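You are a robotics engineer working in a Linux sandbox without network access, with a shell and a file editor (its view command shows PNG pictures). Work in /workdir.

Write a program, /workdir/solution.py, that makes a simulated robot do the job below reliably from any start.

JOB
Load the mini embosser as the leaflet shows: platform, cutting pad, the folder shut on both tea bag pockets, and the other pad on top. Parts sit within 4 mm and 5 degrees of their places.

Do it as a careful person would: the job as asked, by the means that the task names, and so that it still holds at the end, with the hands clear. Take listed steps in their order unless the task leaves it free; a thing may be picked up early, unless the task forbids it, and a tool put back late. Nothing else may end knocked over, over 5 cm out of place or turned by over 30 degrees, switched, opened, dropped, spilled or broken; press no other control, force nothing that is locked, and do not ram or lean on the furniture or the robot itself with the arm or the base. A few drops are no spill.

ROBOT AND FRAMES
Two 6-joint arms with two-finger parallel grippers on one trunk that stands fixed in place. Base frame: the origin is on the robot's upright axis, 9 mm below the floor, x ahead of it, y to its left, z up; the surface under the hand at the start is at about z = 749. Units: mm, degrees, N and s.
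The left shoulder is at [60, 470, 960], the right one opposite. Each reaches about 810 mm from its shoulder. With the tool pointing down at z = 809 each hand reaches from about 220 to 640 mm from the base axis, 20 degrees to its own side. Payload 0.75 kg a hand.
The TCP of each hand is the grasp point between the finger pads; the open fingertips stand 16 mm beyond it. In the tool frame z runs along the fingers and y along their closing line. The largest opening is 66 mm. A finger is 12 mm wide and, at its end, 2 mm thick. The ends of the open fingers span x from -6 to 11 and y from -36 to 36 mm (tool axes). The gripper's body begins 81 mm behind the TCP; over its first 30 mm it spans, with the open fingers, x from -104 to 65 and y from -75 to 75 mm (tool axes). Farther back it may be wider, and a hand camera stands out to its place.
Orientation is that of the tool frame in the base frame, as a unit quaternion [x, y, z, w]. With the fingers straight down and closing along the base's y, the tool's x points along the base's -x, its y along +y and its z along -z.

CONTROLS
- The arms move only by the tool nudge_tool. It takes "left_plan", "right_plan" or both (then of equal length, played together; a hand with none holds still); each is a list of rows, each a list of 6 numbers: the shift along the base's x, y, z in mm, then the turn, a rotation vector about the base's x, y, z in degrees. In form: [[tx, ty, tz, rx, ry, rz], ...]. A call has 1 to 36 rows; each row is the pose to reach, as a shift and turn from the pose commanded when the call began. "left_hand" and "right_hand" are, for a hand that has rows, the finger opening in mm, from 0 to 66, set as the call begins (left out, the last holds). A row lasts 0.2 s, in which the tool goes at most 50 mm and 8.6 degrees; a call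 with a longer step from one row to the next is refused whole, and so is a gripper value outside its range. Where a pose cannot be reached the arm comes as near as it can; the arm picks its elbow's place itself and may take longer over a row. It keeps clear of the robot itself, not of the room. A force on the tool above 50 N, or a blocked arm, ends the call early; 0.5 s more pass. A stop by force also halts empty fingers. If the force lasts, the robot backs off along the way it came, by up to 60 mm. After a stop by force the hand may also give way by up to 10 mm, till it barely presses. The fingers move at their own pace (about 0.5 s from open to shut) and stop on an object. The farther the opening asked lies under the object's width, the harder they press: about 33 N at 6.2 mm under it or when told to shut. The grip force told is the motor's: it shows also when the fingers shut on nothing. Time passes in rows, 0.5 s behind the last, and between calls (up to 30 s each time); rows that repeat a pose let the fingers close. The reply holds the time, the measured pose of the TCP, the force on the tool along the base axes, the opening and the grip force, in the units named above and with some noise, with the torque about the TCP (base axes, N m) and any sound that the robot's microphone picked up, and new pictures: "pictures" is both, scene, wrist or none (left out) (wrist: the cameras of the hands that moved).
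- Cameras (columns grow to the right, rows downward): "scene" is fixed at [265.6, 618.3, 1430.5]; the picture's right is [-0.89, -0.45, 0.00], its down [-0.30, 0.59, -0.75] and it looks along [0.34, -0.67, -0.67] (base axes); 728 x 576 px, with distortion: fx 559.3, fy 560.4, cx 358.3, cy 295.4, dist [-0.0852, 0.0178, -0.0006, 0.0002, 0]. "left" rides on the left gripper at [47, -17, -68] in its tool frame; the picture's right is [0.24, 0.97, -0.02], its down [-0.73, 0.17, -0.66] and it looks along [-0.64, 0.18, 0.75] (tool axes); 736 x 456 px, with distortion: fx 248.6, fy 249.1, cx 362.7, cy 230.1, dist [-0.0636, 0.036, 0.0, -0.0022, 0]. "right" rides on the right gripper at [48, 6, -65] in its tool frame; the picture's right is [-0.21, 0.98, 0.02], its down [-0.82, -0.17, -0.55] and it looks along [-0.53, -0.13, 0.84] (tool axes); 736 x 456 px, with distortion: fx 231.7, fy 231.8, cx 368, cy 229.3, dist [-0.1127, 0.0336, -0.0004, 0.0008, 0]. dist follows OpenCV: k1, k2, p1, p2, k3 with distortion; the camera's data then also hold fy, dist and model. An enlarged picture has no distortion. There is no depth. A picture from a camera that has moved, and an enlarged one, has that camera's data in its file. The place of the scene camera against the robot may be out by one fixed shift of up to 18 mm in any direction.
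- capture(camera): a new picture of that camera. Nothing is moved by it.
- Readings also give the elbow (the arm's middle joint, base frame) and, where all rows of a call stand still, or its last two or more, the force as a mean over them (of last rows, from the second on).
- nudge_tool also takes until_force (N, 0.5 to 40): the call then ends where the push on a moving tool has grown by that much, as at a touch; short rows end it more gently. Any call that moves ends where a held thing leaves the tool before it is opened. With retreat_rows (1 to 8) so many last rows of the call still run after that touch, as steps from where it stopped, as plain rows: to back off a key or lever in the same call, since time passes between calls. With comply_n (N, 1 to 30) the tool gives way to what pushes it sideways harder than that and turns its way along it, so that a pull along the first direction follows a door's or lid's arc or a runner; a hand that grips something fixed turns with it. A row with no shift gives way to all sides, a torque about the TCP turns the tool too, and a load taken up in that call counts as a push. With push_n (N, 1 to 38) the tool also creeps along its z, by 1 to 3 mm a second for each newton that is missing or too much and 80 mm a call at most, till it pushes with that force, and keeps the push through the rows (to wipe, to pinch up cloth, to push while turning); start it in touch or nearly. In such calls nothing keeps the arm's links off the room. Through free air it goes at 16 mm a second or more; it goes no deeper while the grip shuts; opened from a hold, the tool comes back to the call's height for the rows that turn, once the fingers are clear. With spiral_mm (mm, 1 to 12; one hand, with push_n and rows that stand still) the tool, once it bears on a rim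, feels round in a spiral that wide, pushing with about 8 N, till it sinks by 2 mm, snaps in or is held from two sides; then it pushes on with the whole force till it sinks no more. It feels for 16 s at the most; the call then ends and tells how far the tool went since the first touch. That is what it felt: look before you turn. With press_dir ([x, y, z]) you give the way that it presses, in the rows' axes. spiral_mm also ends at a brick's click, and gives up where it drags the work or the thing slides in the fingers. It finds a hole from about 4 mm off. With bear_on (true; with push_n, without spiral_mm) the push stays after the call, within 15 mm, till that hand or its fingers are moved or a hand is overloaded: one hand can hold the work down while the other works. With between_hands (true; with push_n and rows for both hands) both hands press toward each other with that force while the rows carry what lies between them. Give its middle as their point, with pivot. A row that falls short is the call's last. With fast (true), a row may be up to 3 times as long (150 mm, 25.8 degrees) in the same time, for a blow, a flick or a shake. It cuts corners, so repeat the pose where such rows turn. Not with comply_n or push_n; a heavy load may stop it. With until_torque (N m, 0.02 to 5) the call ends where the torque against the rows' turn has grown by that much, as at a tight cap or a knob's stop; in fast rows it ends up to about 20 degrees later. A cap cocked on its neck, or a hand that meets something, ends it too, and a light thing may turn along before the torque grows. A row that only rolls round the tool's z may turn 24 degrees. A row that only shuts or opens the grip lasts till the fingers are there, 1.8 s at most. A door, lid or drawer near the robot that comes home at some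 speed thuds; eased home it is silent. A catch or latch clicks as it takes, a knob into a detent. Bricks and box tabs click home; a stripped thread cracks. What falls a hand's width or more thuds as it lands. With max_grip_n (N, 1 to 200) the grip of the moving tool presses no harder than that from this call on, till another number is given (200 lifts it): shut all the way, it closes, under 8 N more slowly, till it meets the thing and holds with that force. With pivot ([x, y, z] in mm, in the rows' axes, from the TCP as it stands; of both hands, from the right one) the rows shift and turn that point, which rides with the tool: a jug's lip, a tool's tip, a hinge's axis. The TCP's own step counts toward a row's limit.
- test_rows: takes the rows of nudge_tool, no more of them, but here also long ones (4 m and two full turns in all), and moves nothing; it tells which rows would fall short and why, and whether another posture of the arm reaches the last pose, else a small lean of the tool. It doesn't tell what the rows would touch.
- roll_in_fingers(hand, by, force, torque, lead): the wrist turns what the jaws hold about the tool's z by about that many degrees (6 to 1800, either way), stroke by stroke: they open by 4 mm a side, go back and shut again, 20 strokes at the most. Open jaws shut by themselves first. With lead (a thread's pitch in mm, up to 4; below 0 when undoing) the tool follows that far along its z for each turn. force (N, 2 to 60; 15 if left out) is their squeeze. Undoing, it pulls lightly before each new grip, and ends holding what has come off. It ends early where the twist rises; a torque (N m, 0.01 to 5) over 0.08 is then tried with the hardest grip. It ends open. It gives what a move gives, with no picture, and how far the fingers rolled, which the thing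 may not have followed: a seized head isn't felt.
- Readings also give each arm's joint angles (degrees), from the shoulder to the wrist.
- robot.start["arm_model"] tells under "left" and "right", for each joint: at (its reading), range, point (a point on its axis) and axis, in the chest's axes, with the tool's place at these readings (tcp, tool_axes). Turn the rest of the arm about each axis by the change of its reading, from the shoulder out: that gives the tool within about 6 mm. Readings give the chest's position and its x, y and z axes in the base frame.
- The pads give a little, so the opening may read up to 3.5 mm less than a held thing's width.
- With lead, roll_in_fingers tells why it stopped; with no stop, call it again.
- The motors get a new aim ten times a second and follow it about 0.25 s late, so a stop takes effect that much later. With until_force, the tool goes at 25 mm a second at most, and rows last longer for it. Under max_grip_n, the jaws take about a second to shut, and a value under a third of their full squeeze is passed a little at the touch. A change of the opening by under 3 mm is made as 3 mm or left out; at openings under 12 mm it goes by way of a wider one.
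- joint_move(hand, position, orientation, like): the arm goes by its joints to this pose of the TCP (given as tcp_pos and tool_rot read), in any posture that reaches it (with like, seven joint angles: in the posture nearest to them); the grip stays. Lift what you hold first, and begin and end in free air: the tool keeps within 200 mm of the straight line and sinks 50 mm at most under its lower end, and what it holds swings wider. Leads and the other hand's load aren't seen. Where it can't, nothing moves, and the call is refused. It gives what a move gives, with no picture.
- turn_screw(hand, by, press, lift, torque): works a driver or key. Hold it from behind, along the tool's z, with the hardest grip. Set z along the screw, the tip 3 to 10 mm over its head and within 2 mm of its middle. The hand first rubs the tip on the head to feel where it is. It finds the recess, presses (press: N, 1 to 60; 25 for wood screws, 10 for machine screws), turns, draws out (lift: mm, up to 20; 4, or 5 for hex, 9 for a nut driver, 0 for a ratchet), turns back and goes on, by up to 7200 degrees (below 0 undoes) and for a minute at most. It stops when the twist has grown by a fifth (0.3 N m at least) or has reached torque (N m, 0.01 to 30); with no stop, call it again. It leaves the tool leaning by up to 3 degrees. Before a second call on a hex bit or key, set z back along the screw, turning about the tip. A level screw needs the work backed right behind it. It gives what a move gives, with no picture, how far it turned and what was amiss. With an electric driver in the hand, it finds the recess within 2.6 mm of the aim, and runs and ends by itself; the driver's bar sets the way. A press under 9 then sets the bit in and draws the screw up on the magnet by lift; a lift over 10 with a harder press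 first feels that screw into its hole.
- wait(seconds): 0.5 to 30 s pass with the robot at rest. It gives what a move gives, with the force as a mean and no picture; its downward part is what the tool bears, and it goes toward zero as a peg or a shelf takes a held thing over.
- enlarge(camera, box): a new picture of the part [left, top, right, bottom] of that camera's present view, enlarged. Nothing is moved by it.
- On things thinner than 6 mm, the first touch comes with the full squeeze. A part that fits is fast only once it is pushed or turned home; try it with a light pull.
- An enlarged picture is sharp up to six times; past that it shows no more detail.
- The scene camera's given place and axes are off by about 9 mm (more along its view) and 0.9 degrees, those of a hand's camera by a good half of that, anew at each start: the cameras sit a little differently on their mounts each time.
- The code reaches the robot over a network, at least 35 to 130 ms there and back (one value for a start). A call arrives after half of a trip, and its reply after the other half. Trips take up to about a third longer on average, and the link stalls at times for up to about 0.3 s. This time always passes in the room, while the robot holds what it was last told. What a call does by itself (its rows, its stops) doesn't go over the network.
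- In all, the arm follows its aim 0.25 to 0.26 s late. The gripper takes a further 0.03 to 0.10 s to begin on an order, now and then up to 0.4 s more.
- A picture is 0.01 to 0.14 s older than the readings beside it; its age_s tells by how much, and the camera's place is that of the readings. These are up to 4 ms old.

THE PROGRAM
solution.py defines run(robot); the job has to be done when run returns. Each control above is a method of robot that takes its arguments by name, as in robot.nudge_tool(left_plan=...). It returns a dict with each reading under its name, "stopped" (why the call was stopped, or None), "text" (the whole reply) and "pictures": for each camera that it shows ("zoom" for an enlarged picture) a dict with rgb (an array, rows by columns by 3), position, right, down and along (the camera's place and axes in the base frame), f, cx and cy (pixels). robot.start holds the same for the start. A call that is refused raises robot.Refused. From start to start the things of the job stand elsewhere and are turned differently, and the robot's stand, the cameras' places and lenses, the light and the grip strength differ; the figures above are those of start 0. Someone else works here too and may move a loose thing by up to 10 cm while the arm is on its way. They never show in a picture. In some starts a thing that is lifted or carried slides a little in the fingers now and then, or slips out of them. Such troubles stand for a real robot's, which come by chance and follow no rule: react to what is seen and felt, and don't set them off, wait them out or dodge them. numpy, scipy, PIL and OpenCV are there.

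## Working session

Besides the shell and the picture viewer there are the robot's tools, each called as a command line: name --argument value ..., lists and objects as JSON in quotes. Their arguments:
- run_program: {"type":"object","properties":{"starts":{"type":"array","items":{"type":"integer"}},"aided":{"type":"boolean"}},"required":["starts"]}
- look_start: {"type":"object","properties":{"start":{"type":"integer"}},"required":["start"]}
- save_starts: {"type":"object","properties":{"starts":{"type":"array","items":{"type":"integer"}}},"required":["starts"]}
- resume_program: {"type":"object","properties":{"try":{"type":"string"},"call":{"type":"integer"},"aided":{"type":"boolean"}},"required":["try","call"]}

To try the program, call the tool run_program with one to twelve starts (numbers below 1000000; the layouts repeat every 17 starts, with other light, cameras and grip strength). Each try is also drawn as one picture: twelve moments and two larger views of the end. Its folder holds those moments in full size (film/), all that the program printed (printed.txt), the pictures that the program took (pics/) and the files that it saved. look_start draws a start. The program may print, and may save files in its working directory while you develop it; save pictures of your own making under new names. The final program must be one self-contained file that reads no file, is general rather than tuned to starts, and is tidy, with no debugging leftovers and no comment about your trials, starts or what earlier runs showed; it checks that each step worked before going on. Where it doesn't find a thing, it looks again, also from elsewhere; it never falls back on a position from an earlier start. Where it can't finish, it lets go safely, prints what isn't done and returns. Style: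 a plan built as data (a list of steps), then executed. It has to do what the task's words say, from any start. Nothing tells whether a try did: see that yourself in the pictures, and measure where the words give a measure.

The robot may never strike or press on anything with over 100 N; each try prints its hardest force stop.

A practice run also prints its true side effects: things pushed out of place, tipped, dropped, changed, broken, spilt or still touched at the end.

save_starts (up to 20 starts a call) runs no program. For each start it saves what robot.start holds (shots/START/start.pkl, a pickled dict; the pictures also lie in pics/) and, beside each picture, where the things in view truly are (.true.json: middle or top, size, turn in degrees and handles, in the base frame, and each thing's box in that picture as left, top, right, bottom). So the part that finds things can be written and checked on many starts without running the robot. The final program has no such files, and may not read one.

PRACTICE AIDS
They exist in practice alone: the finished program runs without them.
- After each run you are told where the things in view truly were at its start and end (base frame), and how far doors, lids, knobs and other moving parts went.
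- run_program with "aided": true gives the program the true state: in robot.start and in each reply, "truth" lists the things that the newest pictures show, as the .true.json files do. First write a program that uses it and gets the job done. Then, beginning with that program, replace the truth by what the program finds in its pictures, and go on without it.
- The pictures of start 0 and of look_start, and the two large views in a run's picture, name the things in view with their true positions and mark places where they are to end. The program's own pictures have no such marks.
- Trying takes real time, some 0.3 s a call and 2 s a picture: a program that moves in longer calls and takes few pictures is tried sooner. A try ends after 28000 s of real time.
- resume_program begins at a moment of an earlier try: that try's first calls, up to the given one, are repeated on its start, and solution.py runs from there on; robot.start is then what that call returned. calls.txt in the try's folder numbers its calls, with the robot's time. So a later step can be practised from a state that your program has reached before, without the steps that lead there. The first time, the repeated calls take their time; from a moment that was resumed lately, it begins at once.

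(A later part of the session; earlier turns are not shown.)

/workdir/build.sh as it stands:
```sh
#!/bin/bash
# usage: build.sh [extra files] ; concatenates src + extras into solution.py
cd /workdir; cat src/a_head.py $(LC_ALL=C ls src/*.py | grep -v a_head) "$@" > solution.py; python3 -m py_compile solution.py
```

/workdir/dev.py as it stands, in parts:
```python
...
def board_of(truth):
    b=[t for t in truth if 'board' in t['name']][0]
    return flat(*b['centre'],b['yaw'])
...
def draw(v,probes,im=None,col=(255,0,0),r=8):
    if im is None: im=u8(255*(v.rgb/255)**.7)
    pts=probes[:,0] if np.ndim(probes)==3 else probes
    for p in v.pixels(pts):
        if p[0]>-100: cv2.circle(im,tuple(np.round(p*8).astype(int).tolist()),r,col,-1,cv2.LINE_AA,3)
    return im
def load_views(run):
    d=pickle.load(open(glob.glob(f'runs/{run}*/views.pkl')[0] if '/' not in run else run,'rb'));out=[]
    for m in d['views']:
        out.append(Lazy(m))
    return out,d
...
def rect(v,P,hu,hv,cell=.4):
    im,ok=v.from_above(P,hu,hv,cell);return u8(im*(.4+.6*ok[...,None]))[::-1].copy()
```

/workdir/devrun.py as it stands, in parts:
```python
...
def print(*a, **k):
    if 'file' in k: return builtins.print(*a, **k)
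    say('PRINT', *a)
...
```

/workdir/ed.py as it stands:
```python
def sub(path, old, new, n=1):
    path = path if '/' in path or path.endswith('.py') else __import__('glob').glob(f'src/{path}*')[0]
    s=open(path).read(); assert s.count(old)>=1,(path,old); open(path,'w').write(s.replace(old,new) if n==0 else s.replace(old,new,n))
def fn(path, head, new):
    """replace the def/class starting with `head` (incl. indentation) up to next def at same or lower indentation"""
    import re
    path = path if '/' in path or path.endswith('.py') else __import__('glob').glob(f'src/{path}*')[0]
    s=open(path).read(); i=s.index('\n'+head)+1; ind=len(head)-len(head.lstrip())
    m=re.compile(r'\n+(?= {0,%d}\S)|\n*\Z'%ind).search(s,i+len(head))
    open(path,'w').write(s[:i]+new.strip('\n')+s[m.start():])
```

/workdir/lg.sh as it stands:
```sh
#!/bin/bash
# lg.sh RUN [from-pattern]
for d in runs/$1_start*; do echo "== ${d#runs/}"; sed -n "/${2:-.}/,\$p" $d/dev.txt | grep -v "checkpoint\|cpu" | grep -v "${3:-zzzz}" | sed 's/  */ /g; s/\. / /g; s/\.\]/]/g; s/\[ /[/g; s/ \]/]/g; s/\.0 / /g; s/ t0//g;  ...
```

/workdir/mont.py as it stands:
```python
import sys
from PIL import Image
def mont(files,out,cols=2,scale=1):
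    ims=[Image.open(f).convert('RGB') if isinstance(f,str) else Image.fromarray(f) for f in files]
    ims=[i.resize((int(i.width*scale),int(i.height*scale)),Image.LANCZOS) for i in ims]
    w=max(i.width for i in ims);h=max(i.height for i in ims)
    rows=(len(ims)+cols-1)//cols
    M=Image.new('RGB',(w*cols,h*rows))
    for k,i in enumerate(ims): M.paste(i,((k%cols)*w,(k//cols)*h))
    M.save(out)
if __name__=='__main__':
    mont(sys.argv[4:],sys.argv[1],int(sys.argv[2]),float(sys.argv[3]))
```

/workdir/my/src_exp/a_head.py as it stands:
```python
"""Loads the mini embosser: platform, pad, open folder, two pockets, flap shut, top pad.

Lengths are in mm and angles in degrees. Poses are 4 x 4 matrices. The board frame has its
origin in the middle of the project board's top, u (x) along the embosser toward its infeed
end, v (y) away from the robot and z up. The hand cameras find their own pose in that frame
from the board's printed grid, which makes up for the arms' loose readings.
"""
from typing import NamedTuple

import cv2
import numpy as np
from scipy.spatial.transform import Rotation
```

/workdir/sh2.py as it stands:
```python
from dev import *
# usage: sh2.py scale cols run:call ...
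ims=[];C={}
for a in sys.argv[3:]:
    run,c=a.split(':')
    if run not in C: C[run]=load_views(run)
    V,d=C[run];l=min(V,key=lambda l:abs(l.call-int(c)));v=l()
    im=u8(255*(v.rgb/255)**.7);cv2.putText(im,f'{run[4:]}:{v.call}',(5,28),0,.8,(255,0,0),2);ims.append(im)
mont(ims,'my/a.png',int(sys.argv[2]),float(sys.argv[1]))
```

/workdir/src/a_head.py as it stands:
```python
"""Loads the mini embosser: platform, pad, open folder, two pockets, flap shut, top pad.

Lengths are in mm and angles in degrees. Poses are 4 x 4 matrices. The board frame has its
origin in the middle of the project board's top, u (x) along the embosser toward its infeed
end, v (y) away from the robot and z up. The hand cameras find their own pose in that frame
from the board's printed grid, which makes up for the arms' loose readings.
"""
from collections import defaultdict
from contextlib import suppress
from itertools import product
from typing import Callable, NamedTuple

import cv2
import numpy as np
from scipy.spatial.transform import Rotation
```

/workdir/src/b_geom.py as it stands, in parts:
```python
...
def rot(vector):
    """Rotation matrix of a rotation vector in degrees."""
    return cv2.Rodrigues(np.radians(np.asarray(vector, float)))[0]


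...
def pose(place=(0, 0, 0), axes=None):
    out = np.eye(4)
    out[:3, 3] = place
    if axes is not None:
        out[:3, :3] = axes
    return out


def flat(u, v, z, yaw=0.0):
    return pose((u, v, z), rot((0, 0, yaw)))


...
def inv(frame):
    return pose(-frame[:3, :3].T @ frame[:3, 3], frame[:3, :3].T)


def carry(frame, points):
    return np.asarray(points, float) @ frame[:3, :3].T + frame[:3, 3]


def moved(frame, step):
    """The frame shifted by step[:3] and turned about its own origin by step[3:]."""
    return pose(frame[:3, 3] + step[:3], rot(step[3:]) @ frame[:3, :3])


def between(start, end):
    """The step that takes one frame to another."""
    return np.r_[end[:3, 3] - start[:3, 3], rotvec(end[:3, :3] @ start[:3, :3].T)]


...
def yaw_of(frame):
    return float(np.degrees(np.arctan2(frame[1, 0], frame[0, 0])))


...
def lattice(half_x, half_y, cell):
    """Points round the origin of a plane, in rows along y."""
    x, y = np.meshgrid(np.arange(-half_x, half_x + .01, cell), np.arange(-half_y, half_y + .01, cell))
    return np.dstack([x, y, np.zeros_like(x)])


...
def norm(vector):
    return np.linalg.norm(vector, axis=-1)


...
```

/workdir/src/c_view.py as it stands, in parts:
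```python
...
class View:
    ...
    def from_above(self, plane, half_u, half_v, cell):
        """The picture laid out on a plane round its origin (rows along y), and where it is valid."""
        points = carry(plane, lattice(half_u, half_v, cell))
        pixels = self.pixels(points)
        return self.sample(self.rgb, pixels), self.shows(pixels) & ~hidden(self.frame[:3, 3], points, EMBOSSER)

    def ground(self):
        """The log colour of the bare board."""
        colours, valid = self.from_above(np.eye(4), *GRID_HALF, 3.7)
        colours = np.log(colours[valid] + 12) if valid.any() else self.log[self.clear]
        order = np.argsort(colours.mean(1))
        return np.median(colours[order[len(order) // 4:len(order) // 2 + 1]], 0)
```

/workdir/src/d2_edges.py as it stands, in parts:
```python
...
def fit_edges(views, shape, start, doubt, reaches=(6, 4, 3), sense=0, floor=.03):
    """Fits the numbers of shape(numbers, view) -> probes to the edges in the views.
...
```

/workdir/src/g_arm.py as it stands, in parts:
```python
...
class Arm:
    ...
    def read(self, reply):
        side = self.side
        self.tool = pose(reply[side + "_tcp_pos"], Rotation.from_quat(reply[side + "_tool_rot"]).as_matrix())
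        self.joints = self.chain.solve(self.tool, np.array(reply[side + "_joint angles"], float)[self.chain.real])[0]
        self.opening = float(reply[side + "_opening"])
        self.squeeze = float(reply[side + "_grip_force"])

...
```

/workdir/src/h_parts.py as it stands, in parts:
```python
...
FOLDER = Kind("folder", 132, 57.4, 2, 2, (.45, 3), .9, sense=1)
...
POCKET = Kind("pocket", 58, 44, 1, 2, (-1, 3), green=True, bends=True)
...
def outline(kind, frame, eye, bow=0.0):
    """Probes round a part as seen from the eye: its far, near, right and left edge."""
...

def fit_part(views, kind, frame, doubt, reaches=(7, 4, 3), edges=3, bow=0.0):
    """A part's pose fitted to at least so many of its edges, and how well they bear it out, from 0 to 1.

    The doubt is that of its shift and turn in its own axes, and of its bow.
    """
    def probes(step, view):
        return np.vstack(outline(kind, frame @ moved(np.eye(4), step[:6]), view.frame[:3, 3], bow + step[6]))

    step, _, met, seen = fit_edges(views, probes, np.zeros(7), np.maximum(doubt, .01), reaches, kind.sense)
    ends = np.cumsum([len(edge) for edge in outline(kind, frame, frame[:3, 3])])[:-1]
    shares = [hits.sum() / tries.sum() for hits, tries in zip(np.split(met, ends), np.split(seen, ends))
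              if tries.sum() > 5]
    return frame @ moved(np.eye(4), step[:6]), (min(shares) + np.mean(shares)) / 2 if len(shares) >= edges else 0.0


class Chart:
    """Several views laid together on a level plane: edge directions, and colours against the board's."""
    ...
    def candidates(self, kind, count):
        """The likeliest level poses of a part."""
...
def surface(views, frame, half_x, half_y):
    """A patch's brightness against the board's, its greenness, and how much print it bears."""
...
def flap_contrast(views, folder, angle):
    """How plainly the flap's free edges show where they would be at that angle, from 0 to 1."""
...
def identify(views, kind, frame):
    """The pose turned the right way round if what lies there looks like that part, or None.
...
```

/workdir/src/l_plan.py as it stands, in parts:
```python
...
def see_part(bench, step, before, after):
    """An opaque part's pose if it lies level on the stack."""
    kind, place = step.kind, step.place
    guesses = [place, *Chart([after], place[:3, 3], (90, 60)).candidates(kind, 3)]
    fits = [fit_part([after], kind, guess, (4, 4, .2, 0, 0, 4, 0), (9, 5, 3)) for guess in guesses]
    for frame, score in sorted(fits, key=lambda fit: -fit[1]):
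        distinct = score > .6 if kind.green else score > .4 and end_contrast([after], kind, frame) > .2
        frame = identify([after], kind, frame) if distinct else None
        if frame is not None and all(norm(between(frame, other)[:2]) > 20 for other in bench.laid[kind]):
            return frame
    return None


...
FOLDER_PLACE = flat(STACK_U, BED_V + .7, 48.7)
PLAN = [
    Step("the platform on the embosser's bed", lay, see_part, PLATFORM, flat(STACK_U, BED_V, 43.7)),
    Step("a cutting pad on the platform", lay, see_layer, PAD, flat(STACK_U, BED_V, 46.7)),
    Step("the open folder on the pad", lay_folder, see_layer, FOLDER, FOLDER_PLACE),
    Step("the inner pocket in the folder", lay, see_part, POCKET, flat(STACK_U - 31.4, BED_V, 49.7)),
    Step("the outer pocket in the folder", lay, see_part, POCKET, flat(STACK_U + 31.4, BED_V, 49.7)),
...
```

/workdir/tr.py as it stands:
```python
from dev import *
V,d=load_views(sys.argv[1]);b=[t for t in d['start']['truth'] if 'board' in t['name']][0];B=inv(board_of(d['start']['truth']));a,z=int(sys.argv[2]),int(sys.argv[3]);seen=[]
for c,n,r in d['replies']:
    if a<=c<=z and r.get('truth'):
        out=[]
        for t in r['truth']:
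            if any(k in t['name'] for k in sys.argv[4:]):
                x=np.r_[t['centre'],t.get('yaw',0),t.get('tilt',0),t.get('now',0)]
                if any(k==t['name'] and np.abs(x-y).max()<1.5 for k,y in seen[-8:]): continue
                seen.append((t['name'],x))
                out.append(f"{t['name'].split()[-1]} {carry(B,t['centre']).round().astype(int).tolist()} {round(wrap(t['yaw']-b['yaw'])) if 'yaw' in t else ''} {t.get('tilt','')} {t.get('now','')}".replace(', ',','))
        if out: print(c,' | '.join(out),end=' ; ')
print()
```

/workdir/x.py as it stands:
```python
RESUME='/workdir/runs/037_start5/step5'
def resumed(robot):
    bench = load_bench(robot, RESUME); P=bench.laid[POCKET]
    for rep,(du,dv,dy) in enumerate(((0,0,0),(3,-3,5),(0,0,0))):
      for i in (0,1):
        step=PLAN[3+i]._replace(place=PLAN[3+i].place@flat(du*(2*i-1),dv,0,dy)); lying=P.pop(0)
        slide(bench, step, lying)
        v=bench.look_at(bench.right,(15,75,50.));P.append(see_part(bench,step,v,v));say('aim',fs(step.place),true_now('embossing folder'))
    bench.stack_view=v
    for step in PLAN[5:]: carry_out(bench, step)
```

```bash
cd /workdir && cat runs/039*/dev.txt | cut -c1-200 | head -20; cat > t.py <<'E'
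from dev import *
V,d=load_views('039_start5');print([l.call for l in V]);v=V[-1]()
place=PLAN[3].place
guesses = [place, *Chart([v], place[:3, 3], (90, 60)).candidates(POCKET, 3)]
im=None
for g in guesses:
    f,s=fit_part([v], POCKET, g, (4, 4, .2, 0, 0, 4, 0), (9, 5, 3));print(g[:3,3],f[:3,3],yaw_of(f),s,identify([v],POCKET,f) is not None,surface([v],f,25,18),[surface([v], w @ pose((22, 0, 0)), 4, 14)[1] for w in (f,f@flat(0,0,0,180))])
    im=draw(v,np.vstack(outline(POCKET,f,v.frame[:3,3])),im)
mont([im,rect(v,flat(15,75,49.7),110,68,.3)],'my/a.png',2,1)
E
python3 t.py
```

```text
[9] CHECK pocket (9, 9) None TRUE[-16.  76.  49.] 1.0 t0  TRUE[ 14. 106.  78.]  t 91.7 
[9] aim [-16.4  75.   49.7] 0.0 t0 TRUE[14. 75. 47.] 0.0 t0 
[9] Traceback (most recent call last):
  File "solution.py", line 1682, in dev_run
    try: body(Logged(robot))
         ~~~~^^^^^^^^^^^^^^^
  File "solution.py", line 1760, in resumed
    slide(bench, step, lying)
    ~~~~~^^^^^^^^^^^^^^^^^^^^
  File "solution.py", line 1420, in slide
    hold = first_of(hold for hold in holds if bench.fits(arm, lying @ hold) and bench.fits(arm, step.place @ hold))
  File "solution.py", line 651, in first_of
    for way in ways:
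               ^^^^
  File "solution.py", line 1420, in <genexpr>
    hold = first_of(hold for hold in holds if bench.fits(arm, lying @ hold) and bench.fits(arm, step.place @ hold))
                                              ~~~~~~~~~~^^^^^^^^^^^^^^^^^^^
  File "solution.py", line 1157, in fits
    return (not any(inside(hand, box, 5).any() for box in self.obstacles())
                                                          ~~~~~~~~~~~~~~^^
[9]
[-16.4  75.   49.7] [-15.01  76.16  49.64] 0.773073727501235 0.42708333333333337 True [0.29 0.68 0.01] [np.float32(0.014273405), np.float32(0.6479647)]
[-16.4  77.   49.7] [-15.01  76.16  49.64] 0.773188085276699 0.42708333333333337 True [0.29 0.68 0.01] [np.float32(0.014151335), np.float32(0.6479647)]
[43.6 79.  49.7] [45.81 79.33 49.65] 1.8271278769529362 1.0 True [0.31 0.68 0.01] [np.float32(0.0137553215), np.float32(0.66250396)]
[-26.4  69.   49.7] [-21.42  69.06  49.7 ] 90.84941482784333 0.42447916666666663 True [0.29 0.68 0.01] [np.float32(0.5806155), np.float32(-0.067895174)]
```

View /workdir/my/a.png

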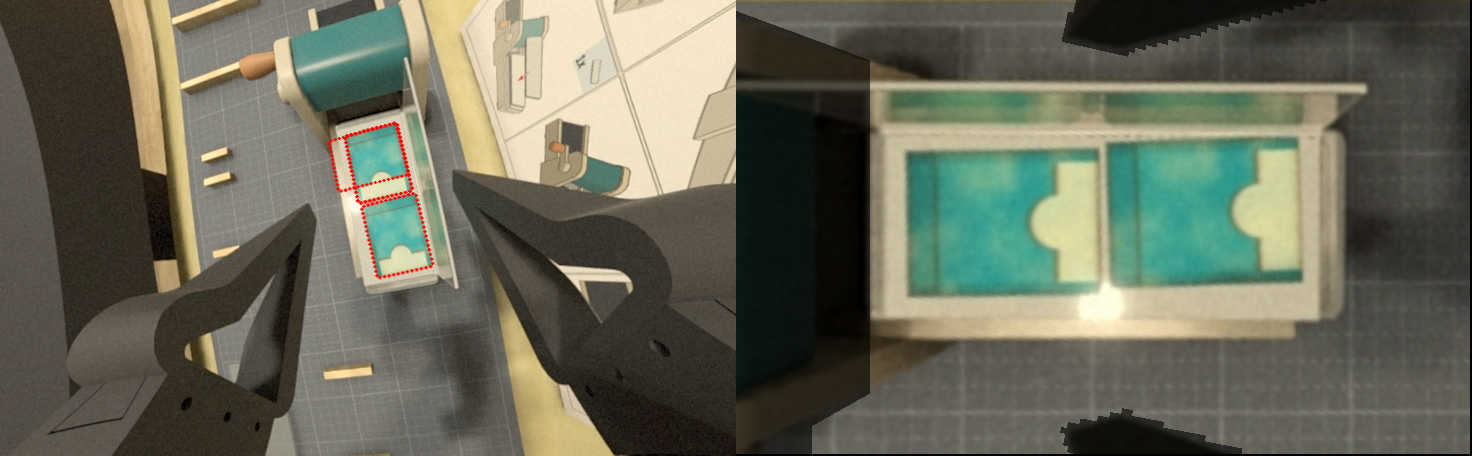

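```bash
cd /workdir && cat > t.py <<'E'
from ed import *
fn('h_parts','def fit_part(','''
def fit_part(views, kind, frame, doubt, reaches=(7, 4, 3), edges=3, bow=0.0, faint=0):
    """A part's pose fitted to at least so many of its edges, and how well they bear it out, from 0 to 1.

    The doubt is that of its shift and turn in its own axes, and of its bow. So many faint edges do not count.
    """
    def probes(step, view):
        return np.vstack(outline(kind, frame @ moved(np.eye(4), step[:6]), view.frame[:3, 3], bow + step[6]))

    step, _, met, seen = fit_edges(views, probes, np.zeros(7), np.maximum(doubt, .01), reaches, kind.sense)
    ends = np.cumsum([len(edge) for edge in outline(kind, frame, frame[:3, 3])])[:-1]
    shares = sorted(hits.sum() / tries.sum() for hits, tries in zip(np.split(met, ends), np.split(seen, ends))
                    if tries.sum() > 5)[faint:]
    return frame @ moved(np.eye(4), step[:6]), (shares[0] + np.mean(shares)) / 2 if len(shares) >= edges else 0.0
''')
sub('l_plan','(4, 4, .2, 0, 0, 4, 0), (9, 5, 3)) for','(4, 4, .2, 0, 0, 4, 0), (9, 5, 3), faint=kind.green) for')
E
python3 t.py; ./build.sh devlog.py devrun.py x.py
```

```text
(no output)
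```

resume_program --try "037_start5" --call 134 --aided true

```text
start 5: the program ran to its end; ended at 500 s after 91 calls; force stops 0; side effects: none; picture: runs/040_start5/film.png
truly, at the start (base frame, mm): mini platform middle [443.0, -326.0, 750.0], turned -95.0 degrees; mini cutting pad middle [364.0, -317.0, 754.0], turned -93.0 degrees; mini embossing folder middle [259.0, 142.0, 756.0], turned -92.0 degrees; small tea bag pocket middle [260.0, -18.0, 753.0], turned -87.0 degrees; small tea bag pocket middle [257.0, -133.0, 753.0], turned -95.0 degrees; mini cutting pad middle [261.0, -314.0, 754.0], turned -91.0 degrees; mini crank middle [425.0, -7.0, 809.0], turned to -0.0 degrees (shut 0.0, open 360.0); mini folder flap middle [316.0, 140.0, 756.0], turned to 180.0 degrees (shut 0.0, open 180.0); mini embosser middle [445.0, -37.0, 792.0], turned -92.0 degrees; mini roller middle [445.0, -14.0, 762.0], turned to -0.0 degrees (shut 0.0, open 360.0); grey project board middle [368.0, -97.0, 743.0], turned -92.0 degrees; leaflet middle [664.0, -143.0, 863.0], turned -90.0 degrees
truly, at the end (base frame, mm): mini platform middle [442.0, -113.0, 780.0], turned -92.0 degrees; mini cutting pad middle [443.0, -115.0, 788.0], turned -92.0 degrees; mini embossing folder middle [436.0, -115.0, 790.0], turned -93.0 degrees; small tea bag pocket middle [438.0, -83.0, 792.0], turned -92.0 degrees; small tea bag pocket middle [436.0, -147.0, 792.0], turned -92.0 degrees; mini cutting pad middle [441.0, -114.0, 797.0], turned -91.0 degrees; mini folder flap middle [436.0, -115.0, 794.0], turned to -0.0 degrees (shut 0.0, open 180.0); mini embosser middle [445.0, -37.0, 792.0], turned -92.0 degrees; mini crank middle [425.0, -7.0,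 809.0], turned to -0.2 degrees (shut 0.0, open 360.0); grey project board middle [368.0, -97.0, 743.0], turned -92.0 degrees; mini roller middle [445.0, -14.0, 762.0], turned to -0.2 degrees (shut 0.0, open 360.0); leaflet middle [664.0, -143.0, 863.0], turned -90.0 degrees
truly, parts that move: mini crank turns from 0 (shut) to 360 (open) degrees: -0 at the start, -0.2 to -0 on the way, -0.2 at the end; mini folder flap turns from 0 (shut) to 180 (open) degrees: 180 at the start, -0 to 180 on the way, -0 at the end; mini roller turns from 0 (shut) to 360 (open) degrees: -0 at the start, -0.2 to -0 on the way, -0.2 at the end
```

```bash
cd /workdir && ./lg.sh 040; python3 tr.py 040 50 91 folder flap pocket; python3 -c "
from dev import *
V,d=load_views('040');print([l.call for l in V])"
```

```text
== 040_start5
[8] CHECK pocket (8, 8) [-15.5 75.9 49.6] 0.5 T[-17 75 49] 1 T[14 106 78] t 91.7 
[8] aim [-16.4 75 49.7] 0 T[14 75 47] 0 
[16] CHECK pocket (16, 16) [47.8 74.2 49.6] 0.6 T[47 74 49] 1 T[14 106 78] t 91.7 
[16] aim [46.4 75 49.7] 0 T[14 75 47] 0 
[24] CHECK pocket (24, 24) [-17 70.8 49.7] 5.1 T[-18 70 49] 5 T[14 106 78] t 91.7 
[24] aim [-19.4 72 49.7] 5 T[14 75 47] 0 
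[32] CHECK pocket (32, 32) [48 72.9 49.6] 2.2 T[47 73 49] 2 T[14 106 78] t 91.7 
[32] aim [49.4 72 49.7] 5 T[14 75 47] 0 
[40] CHECK pocket (40, 40) [-17.1 74.5 49.7] 0.5 T[-18 73 49] 1 T[14 106 78] t 91.7 
[40] aim [-16.4 75 49.7] 0 T[14 75 47] 0 
[50] CHECK pocket (50, 50) [47.1 75.6 49.7] -0.3 T[46 75 49] 0 T[14 106 78] t 91.7 
[50] aim [46.4 75 49.7] 0 T[14 75 47] 0 
[56] !! None ['heard: thud']
[59] CHECK flap (50, 59) [18.1 82.8 52.7] 0.8 T[14 73 51] t -0 T[14 73 47] -1 
[67] took pad [220.7 -99.7 12.2] 0.9 t1 T[221 -99 11] 1 open 57.8 2.4 held [1.08 0 -4.41]
[68] hand [0.8 0 0] droop 10.7 [221 -98.6 42.6] 1.1 T[222 -98 37] 1 t1 
[69] hand [-0.3 0 0] droop 10.3 [39.6 -8.6 82.4] 0.2 T[39 -9 77] 1 t2 
[77] CHECK pad (59, 77) [15.5 70.5 55.7] -1.5 T[15 74 54] 0 
[82] took pad [15.5 70.5 55.7] -1.5 T[15 71 54] 0 open 57.9 3.3 held [-0.6 0 0.8]
[91] CHECK pad (59, 91) [14.5 73.5 55.7] 1.5 T[14 74 54] 1 
50 folder [14,75,47] 0 0  | pocket [-18,73,49] 1 0  | pocket [46,75,49] 0 0  | flap [14,106,78]   91.7 ; 56 folder [14,73,47] -1 0  | pocket [46,73,49] -1 0  | flap [14,73,51]   -0.0 ; 74 folder [16,69,47] -1 0  | pocket [-16,69,49] 0 0  | pocket [48,70,49] 0 0  | flap [16,69,51]   -0.0 ; 
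[8, 16, 24, 32, 40, 50, 51, 56, 59, 60, 63, 65, 68, 69, 77, 91]
```

```bash
cd /workdir && sed -n 50,78p runs/040*/calls.txt | cut -c1-150; cat > t.py <<'E'
from dev import *
V,d=load_views('040');B=inv(board_of(d['start']['truth']))
for c,n,r in d['replies']:
    if 69<=c<=77 or 52<=c<=58: print(c,r['right_opening'],np.round(r['right_tcp_pos'],1),[(t['name'][-6:],carry(B,t['centre']).round(1).tolist(),t.get('tilt'),t.get('now')) for t in r['truth'] if ('pad' in t['name'] or 'fold' in t['name']) and carry(B,t['centre'])[2]>46])
E
python3 t.py; python3 sh2.py 1 2 040:50 040:59 040:77 040:91
```

```text
50 140.7 s nudge_tool
51 141.9 s nudge_tool
52 143.0 s nudge_tool
53 144.2 s nudge_tool
54 145.4 s nudge_tool
55 147.1 s nudge_tool
56 148.7 s nudge_tool
57 150.7 s nudge_tool
58 154.5 s nudge_tool
59 158.7 s nudge_tool
60 164.1 s nudge_tool
61 165.3 s nudge_tool
62 167.0 s nudge_tool
63 168.3 s nudge_tool
64 170.1 s nudge_tool
65 171.3 s nudge_tool
66 175.1 s nudge_tool
67 178.8 s nudge_tool
68 181.7 s nudge_tool
69 183.5 s nudge_tool
70 185.6 s nudge_tool
71 185.6 s capture
72 186.9 s nudge_tool
73 188.0 s nudge_tool
74 190.0 s nudge_tool
75 192.0 s nudge_tool
76 193.9 s nudge_tool
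77 199.3 s nudge_tool
78 204.1 s nudge_tool
52 43.8 [ 478.9 -143.9  850.7] [('folder', [14.4, 74.5, 47.0], 0, None), ('r flap', [14.3, 105.6, 78.0], None, 91.7)]
53 29.8 [ 479.4 -144.3  850.2] [('folder', [14.4, 74.5, 47.0], 0, None), ('r flap', [14.3, 105.6, 78.0], None, 91.7)]
54 21.8 [ 479.4 -144.3  850.2] [('folder', [14.4, 74.5, 47.0], 0, None), ('r flap', [14.3, 105.6, 78.0], None, 91.7)]
55 15.8 [ 480.5 -144.5  850.6] [('folder', [14.4, 74.5, 47.0], 0, None), ('r flap', [14.3, 105.6, 78.0], None, 91.7)]
56 15.8 [ 404.4 -147.3  811. ] [('folder', [14.5, 72.5, 47.0], 0, None), ('r flap', [14.5, 72.5, 51.0], None, -0.0)]
57 15.8 [ 382.4 -156.4  850.7] [('folder', [14.5, 72.5, 47.0], 0, None), ('r flap', [14.5, 72.5, 51.0], None, -0.0)]
58 15.8 [ 372.  -156.3  863.2] [('folder', [14.5, 72.5, 47.0], 0, None), ('r flap', [14.5, 72.5, 51.0], None, -0.0)]
69 57.9 [ 363.8 -153.4  834. ] [('folder', [14.5, 72.5, 47.0], 0, None), ('ng pad', [39.3, -8.6, 77.0], 2, None), ('r flap', [14.5, 72.5, 51.0], None, -0.0)]
70 57.9 [ 448.5 -139.2  831.9] [('folder', [14.5, 72.5, 47.0], 0, None), ('ng pad', [22.4, 75.8, 74.0], 2, None), ('r flap', [14.5, 72.5, 51.0], None, -0.0)]
71 57.9 [ 447.8 -131.5  821.4] [('folder', [14.5, 72.5, 47.0], 0, None), ('ng pad', [14.4, 74.5, 64.0], 2, None), ('r flap', [14.5, 72.5, 51.0], None, -0.0)]
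72 57.9 [ 449.1 -130.9  814. ] [('folder', [14.5, 72.5, 47.0], 0, None), ('ng pad', [13.3, 76.5, 56.0], 1, None), ('r flap', [14.5, 72.5, 51.0], None, -0.0)]
73 57.9 [ 447.5 -131.8  812.7] [('folder', [14.5, 72.5, 47.0], 0, None), ('ng pad', [14.4, 74.5, 56.0], 1, None), ('r flap', [14.5, 72.5, 51.0], None, -0.0)]
74 65.9 [ 447.3 -132.6  812.5] [('folder', [15.6, 68.6, 47.0], 0, None), ('ng pad', [15.4, 73.6, 54.0], 0, None), ('r flap', [15.6, 68.6, 51.0], None, -0.0)]
75 65.9 [ 446.  -140.5  836.3] [('folder', [15.6, 68.6, 47.0], 0, None), ('ng pad', [15.4, 73.6, 54.0], 0, None), ('r flap', [15.6, 68.6, 51.0], None, -0.0)]
76 65.9 [ 435.5 -140.3  871.7] [('folder', [15.6, 68.6, 47.0], 0, None), ('ng pad', [15.4, 73.6, 54.0], 0, None), ('r flap', [15.6, 68.6, 51.0], None, -0.0)]
77 65.9 [ 451.3 -146.2  880.1] [('folder', [15.6, 68.6, 47.0], 0, None), ('ng pad', [15.4, 73.6, 54.0], 0, None), ('r flap', [15.6, 68.6, 51.0], None, -0.0)]
```

View /workdir/my/a.png

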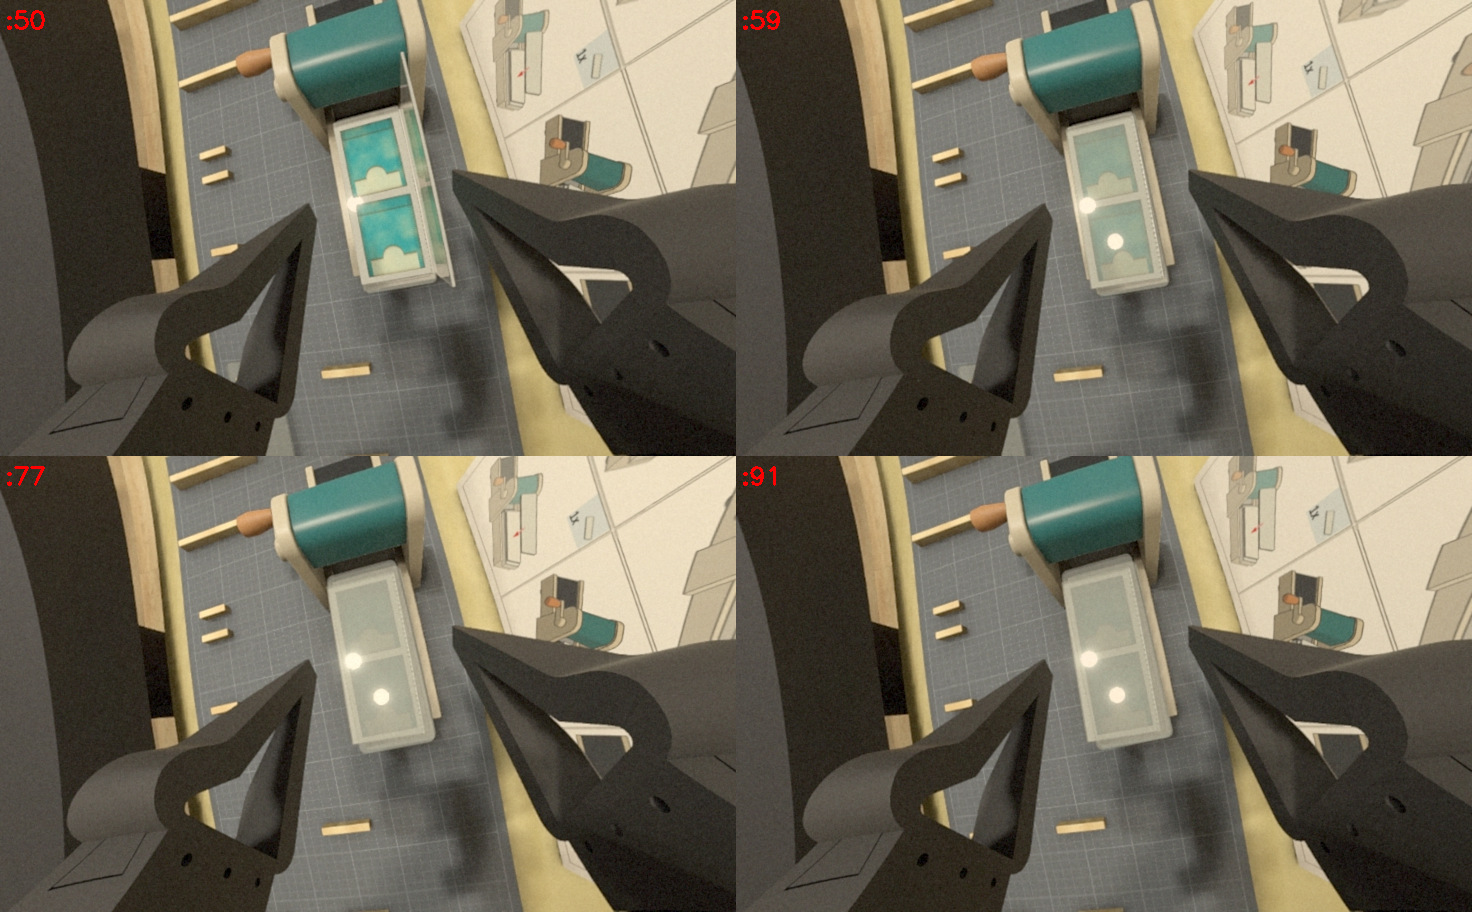

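```bash
cd /workdir && cat > t.py <<'E'
from ed import *
fn('h_parts','def new_layer(','''
def beyond(kind, points):
    """How far points of a part's frame lie outside it."""
    return (np.abs(points[..., :2]) - (kind.length / 2, kind.width / 2)).max(-1)


def best_match(image, grid, weights):
    """The shift and turn at which weights(points) gather most from an image over the grid, and how much."""
    best = (np.eye(4), 0.0)
    for yaw in np.arange(-15, 15.1, .75):
        score = cv2.filter2D(image.astype(np.float32), -1, weights(grid @ rot((0, 0, yaw))).astype(np.float32),
                             borderType=cv2.BORDER_CONSTANT)
        if score.max() > best[1]:
            best = (flat(*grid.reshape(-1, 3)[score.argmax()], yaw), float(score.max()))
    return best


def new_layer(before, after, kind, place):
    """The pose of a pale layer that was laid near its place between two views from one spot, or None."""
    half, cell = (kind.length / 2 + 30, kind.width / 2 + 24), .5
    (old, was_seen), (new, is_seen) = (view.from_above(place, *half, cell) for view in (before, after))
    old, new = (cv2.GaussianBlur(image, (0, 0), 1.2) for image in (old, new))
    valid = cv2.erode((was_seen & is_seen).astype(np.uint8), np.ones((7, 7), np.uint8)).astype(bool)
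    grid = lattice(*half, cell)
    core = valid & (beyond(kind, grid) < -8)
    if core.sum() < 1000:
        return None
    old *= np.median(((new + 12) / (old + 12))[valid & (beyond(kind, grid) > 8)], 0)
    veiled = old * (1 - kind.opacity)
    veiled += np.median((new - veiled)[core], 0)
    bare, covered = (norm(np.log((new + 12) / np.maximum(model + 12, 1))) / np.sqrt(3) for model in (old, veiled))

    def weights(points):
        mask = np.clip(.5 - beyond(kind, points) / cell, 0, 1)
        return mask / mask.sum()

    step, score = best_match((bare - covered) / (bare + covered + .04) * valid, grid, weights)
    return place @ step if score > .12 else None


def veiled_pockets(view, place, pockets):
    """How pockets that lay round a place have since been shifted together, and how green they still show."""
    half, cell = (100, 56), .5
    colours, valid = view.from_above(place, *half, cell)
    green = np.log((colours[..., 1] + 12) / (colours[..., 0] + 12)) - np.diff(view.ground())[0]

    def weights(points):
        near = [carry(inv(pocket) @ place, points) for pocket in pockets]
        outside = np.min([beyond(POCKET, own) for own in near], 0)
        notched = np.any([(own[..., 0] > 8) & (beyond(POCKET, own) < -3) for own in near], 0)
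        inner, rim = np.clip(.5 - outside / cell, 0, 1) * ~notched, np.clip(.5 + outside / cell, 0, 1) * (outside < 4)
        return inner / inner.sum() - rim / rim.sum()

    step, score = best_match(np.maximum(green, 0) * valid, lattice(*half, cell), weights)
    return place @ step @ inv(place), score
''')
E
python3 t.py; cat > t.py <<'E'
from dev import *
V,d=load_views('040');P=[flat(-17.1,74.5,49.7,.5),flat(47.1,75.6,49.7,-.3)];pl=flat(15,75,49.7)
for l in V:
    if l.call in(50,59,77,91):
        t=time.time();s,g=veiled_pockets(l(),pl,P);print(l.call,between(pl,s@pl),g,time.time()-t)
E
python3 t.py
```

```text
50 [0.5 0.  0.  0.  0.  0. ] 0.603166937828064 1.192692518234253
59 [ 1.  -2.   0.   0.   0.  -1.5] 0.10235007852315903 1.170417308807373
77 [ 2.5 -5.   0.   0.   0.  -1.5] 0.012242150492966175 1.1874091625213623
91 [ 2.5 -5.5  0.   0.   0.  -1.5] 0.011160951107740402 1.224714994430542
```

```bash
cd /workdir && cat > t.py <<'E'
from ed import *
sub('h_parts','best_match(np.maximum(green, 0) * valid,','best_match(np.where(valid, green, np.median(green)) - np.median(green),')
sub('h_parts',' - np.diff(view.ground())[0]','')
E
python3 t.py; cat > t.py <<'E'
from dev import *
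V,d=load_views('040');P=[flat(-17.1,74.5,49.7,.5),flat(47.1,75.6,49.7,-.3)];pl=flat(15,75,49.7)
for l in V:
    if l.call in(50,59,77,91):
        s,g=veiled_pockets(l(),pl,P);print(l.call,between(pl,s@pl),g)
import re
for run in ('040','037_start0','037_start5','035_start0','035_start2','036_start0'):
    try: V,d=load_views(run)
    except: continue
    calls={int(m) for m in re.findall(r'\[(\d+)\] CHECK',open(glob.glob(f'runs/{run}*/dev.txt')[0]).read())}
    for l in V:
        if l.call in calls and (run!='040' or l.call>45):
            v=l();print(run,l.call,[t['now'] for t in v.truth if 'flap' in t['name']],np.array([flap_contrast([v],FOLDER_PLACE,a) for a in range(66,116,4)]))
E
python3 t.py
```

```text
50 [0.5 0.  0.  0.  0.  0. ] 0.6305669546127319
59 [ 0.5 -2.   0.   0.   0.  -1.5] 0.12357313930988312
77 [ 0.   8.   0.   0.   0.  -1.5] 0.03245515748858452
91 [ 0.   7.5  0.   0.   0.  -1.5] 0.03193723037838936
040 50 [91.7] [0.59 0.54 0.67 0.74 0.71 0.65 0.99 0.84 0.69 0.75 0.6  0.77 0.8 ]
040 59 [-0.0] [0.51 0.42 0.64 0.53 0.66 0.77 0.79 0.6  0.55 0.66 0.54 0.72 0.71]
040 77 [-0.0] [0.41 0.44 0.68 0.78 0.71 0.79 0.75 0.6  0.58 0.68 0.5  0.72 0.7 ]
040 91 [-0.0] [0.43 0.46 0.68 0.73 0.72 0.79 0.7  0.6  0.63 0.7  0.51 0.75 0.56]
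037_start0 69 [180.0] [0.36 0.61 0.57 0.56 0.56 0.69 0.69 0.58 0.56 0.68 0.49 0.73 0.51]
037_start0 87 [180.0] [0.37 0.64 0.52 0.51 0.71 0.7  0.67 0.59 0.57 0.7  0.5  0.73 0.52]
037_start0 126 [90.5] [0.41 0.38 0.37 0.39 0.72 0.8  0.8  0.75 0.64 0.73 0.52 0.76 0.54]
037_start0 144 [90.5] [0.48 0.44 0.43 0.46 0.69 0.79 0.83 0.77 0.62 0.73 0.55 0.76 0.52]
037_start0 162 [90.6] [0.51 0.51 0.51 0.52 0.7  0.82 0.81 0.78 0.63 0.71 0.62 0.78 0.69]
037_start0 170 [-0.0] [0.46 0.42 0.39 0.39 0.43 0.47 0.64 0.59 0.7  0.67 0.55 0.75 0.57]
037_start0 193 [-0.0] [0.45 0.4  0.39 0.37 0.56 0.48 0.66 0.6  0.67 0.66 0.52 0.76 0.55]
037_start5 39 [180.0] [0.4  0.68 0.61 0.54 0.73 0.74 0.76 0.61 0.56 0.68 0.58 0.73 0.72]
037_start5 57 [180.0] [0.51 0.65 0.64 0.64 0.61 0.73 0.73 0.6  0.56 0.69 0.54 0.76 0.72]
037_start5 93 [91.7] [0.44 0.38 0.38 0.47 0.7  0.75 0.94 0.79 0.67 0.71 0.48 0.78 0.71]
037_start5 115 [91.7] [0.49 0.49 0.43 0.63 0.7  0.77 0.96 0.82 0.64 0.7  0.5  0.79 0.71]
037_start5 134 [91.7] [0.54 0.59 0.49 0.75 0.65 0.83 0.98 0.79 0.63 0.67 0.48 0.77 0.62]
037_start5 142 [96.0] [0.55 0.61 0.45 0.71 0.72 0.72 0.69 0.86 0.81 0.78 0.64 0.81 0.79]
037_start5 150 [96.0] [0.58 0.59 0.45 0.73 0.72 0.61 0.66 0.85 0.78 0.78 0.63 0.82 0.79]
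037_start5 158 [96.0] [0.55 0.57 0.45 0.73 0.73 0.63 0.68 0.86 0.76 0.8  0.61 0.83 0.69]
037_start5 166 [97.9] [0.56 0.58 0.46 0.71 0.69 0.72 0.63 0.79 0.89 0.81 0.66 0.85 0.82]
037_start5 174 [97.9] [0.58 0.57 0.44 0.72 0.71 0.71 0.62 0.78 0.9  0.82 0.64 0.86 0.8 ]
035_start0 63 [180.0] [0.34 0.64 0.57 0.62 0.62 0.72 0.68 0.58 0.56 0.65 0.47 0.72 0.48]
035_start0 84 [180.0] [0.37 0.63 0.57 0.63 0.73 0.72 0.71 0.57 0.55 0.68 0.5  0.74 0.51]
035_start0 123 [91.3] [0.37 0.36 0.36 0.58 0.73 0.75 0.9  0.67 0.56 0.64 0.47 0.7  0.47]
035_start0 147 [91.3] [0.38 0.39 0.36 0.51 0.73 0.74 0.84 0.65 0.52 0.66 0.5  0.73 0.49]
035_start0 169 [91.3] [0.4  0.39 0.36 0.54 0.71 0.74 0.85 0.66 0.55 0.66 0.48 0.7  0.48]
035_start0 192 [91.3] [0.39 0.37 0.36 0.55 0.71 0.75 0.89 0.65 0.54 0.66 0.47 0.68 0.44]
035_start0 213 [91.3] [0.4  0.39 0.36 0.54 0.72 0.75 0.86 0.65 0.52 0.66 0.5  0.72 0.5 ]
```

```bash
cd /workdir && grep -n "def veiled_pockets" -A18 src/h_parts.py | head -24; cat > t.py <<'E'
from ed import *
fn('h_parts','def veiled_pockets(','''
def veiled_pockets(view, place, pockets):
    """How pockets that lay round a place have since been shifted together, and how green they still show."""
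    half, cell = (100, 56), .5
    grid, (colours, valid) = lattice(*half, cell), view.from_above(place, *half, cell)
    green = cv2.GaussianBlur(np.log((colours[..., 1] + 12) / (colours[..., 0] + 12)), (0, 0), 1.2)
    low, high = np.percentile(green[beyond(FOLDER, grid) < 0], (20, 80))

    def weights(points):
        near = [carry(inv(pocket) @ place, points) for pocket in pockets]
        outside = np.min([beyond(POCKET, own) for own in near], 0)
        notched = np.any([(own[..., 0] > 8) & (beyond(POCKET, own) < 0) for own in near], 0)
        inner, rim = np.clip(.5 - outside / cell, 0, 1) * ~notched, np.clip(.5 + outside / cell, 0, 1) * (outside < 4)
        return inner / inner.sum() - rim / rim.sum()

    step, score = best_match((green.clip(low, high) - low) * valid, grid, weights)
    return place @ step @ inv(place), score
''')
E
python3 t.py; cat > t.py <<'E'
from dev import *
V,d=load_views('040');P=[flat(-17.1,74.5,49.7,.5),flat(47.1,75.6,49.7,-.3)];pl=flat(15,75,49.7)
for l in V:
    if l.call in(50,59,77,91):
        s,g=veiled_pockets(l(),pl,P);print(l.call,between(pl,s@pl),g)
E
python3 t.py; ./lg.sh 037 "CHECK folder" "pinch\|hand \|took" | head -8
```

```text
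226:def veiled_pockets(view, place, pockets):
227-    """How pockets that lay round a place have since been shifted together, and how green they still show."""
228-    half, cell = (100, 56), .5
229-    colours, valid = view.from_above(place, *half, cell)
230-    green = np.log((colours[..., 1] + 12) / (colours[..., 0] + 12))
231-
232-    def weights(points):
233-        near = [carry(inv(pocket) @ place, points) for pocket in pockets]
234-        outside = np.min([beyond(POCKET, own) for own in near], 0)
235-        notched = np.any([(own[..., 0] > 8) & (beyond(POCKET, own) < -3) for own in near], 0)
236-        inner, rim = np.clip(.5 - outside / cell, 0, 1) * ~notched, np.clip(.5 + outside / cell, 0, 1) * (outside < 4)
237-        return inner / inner.sum() - rim / rim.sum()
238-
239-    step, score = best_match(np.where(valid, green, np.median(green)) - np.median(green), lattice(*half, cell), weights)
240-    return place @ step @ inv(place), score
241-
50 [0.5 0.  0.  0.  0.  0. ] 0.6360116004943848
59 [ 1.   -2.    0.    0.    0.   -0.75] 0.12340271472930908
77 [ 1.5  -5.    0.    0.    0.   -0.75] 0.02663898654282093
91 [ 1.5  -5.5   0.    0.    0.   -0.75] 0.027231847867369652
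== 037_start0
[126] CHECK folder (87, 126) [16.5 77 48.7] 0.8 T[17 76 47] 0 T[17 106 78] t 90.5 
[144] CHECK pocket (126, 144) [-17.1 80.9 49.7] 3.4 T[-16 81 49] 3 T[17 106 78] t 90.5 
[162] CHECK pocket (144, 162) [45.6 80.4 49.7] 5.4 T[47 80 49] 5 T[17 106 78] t 90.6 
[166] !! None ['heard: thud']
[170] CHECK flap (162, 170) [15.3 95.3 52.7] 9.8 T[14 99 51] t -0 T[14 99 47] 4 
[193] CHECK pad (170, 193) [13.5 75 55.7] -0.8 T[16 75 53] -1 
== 037_start1
```

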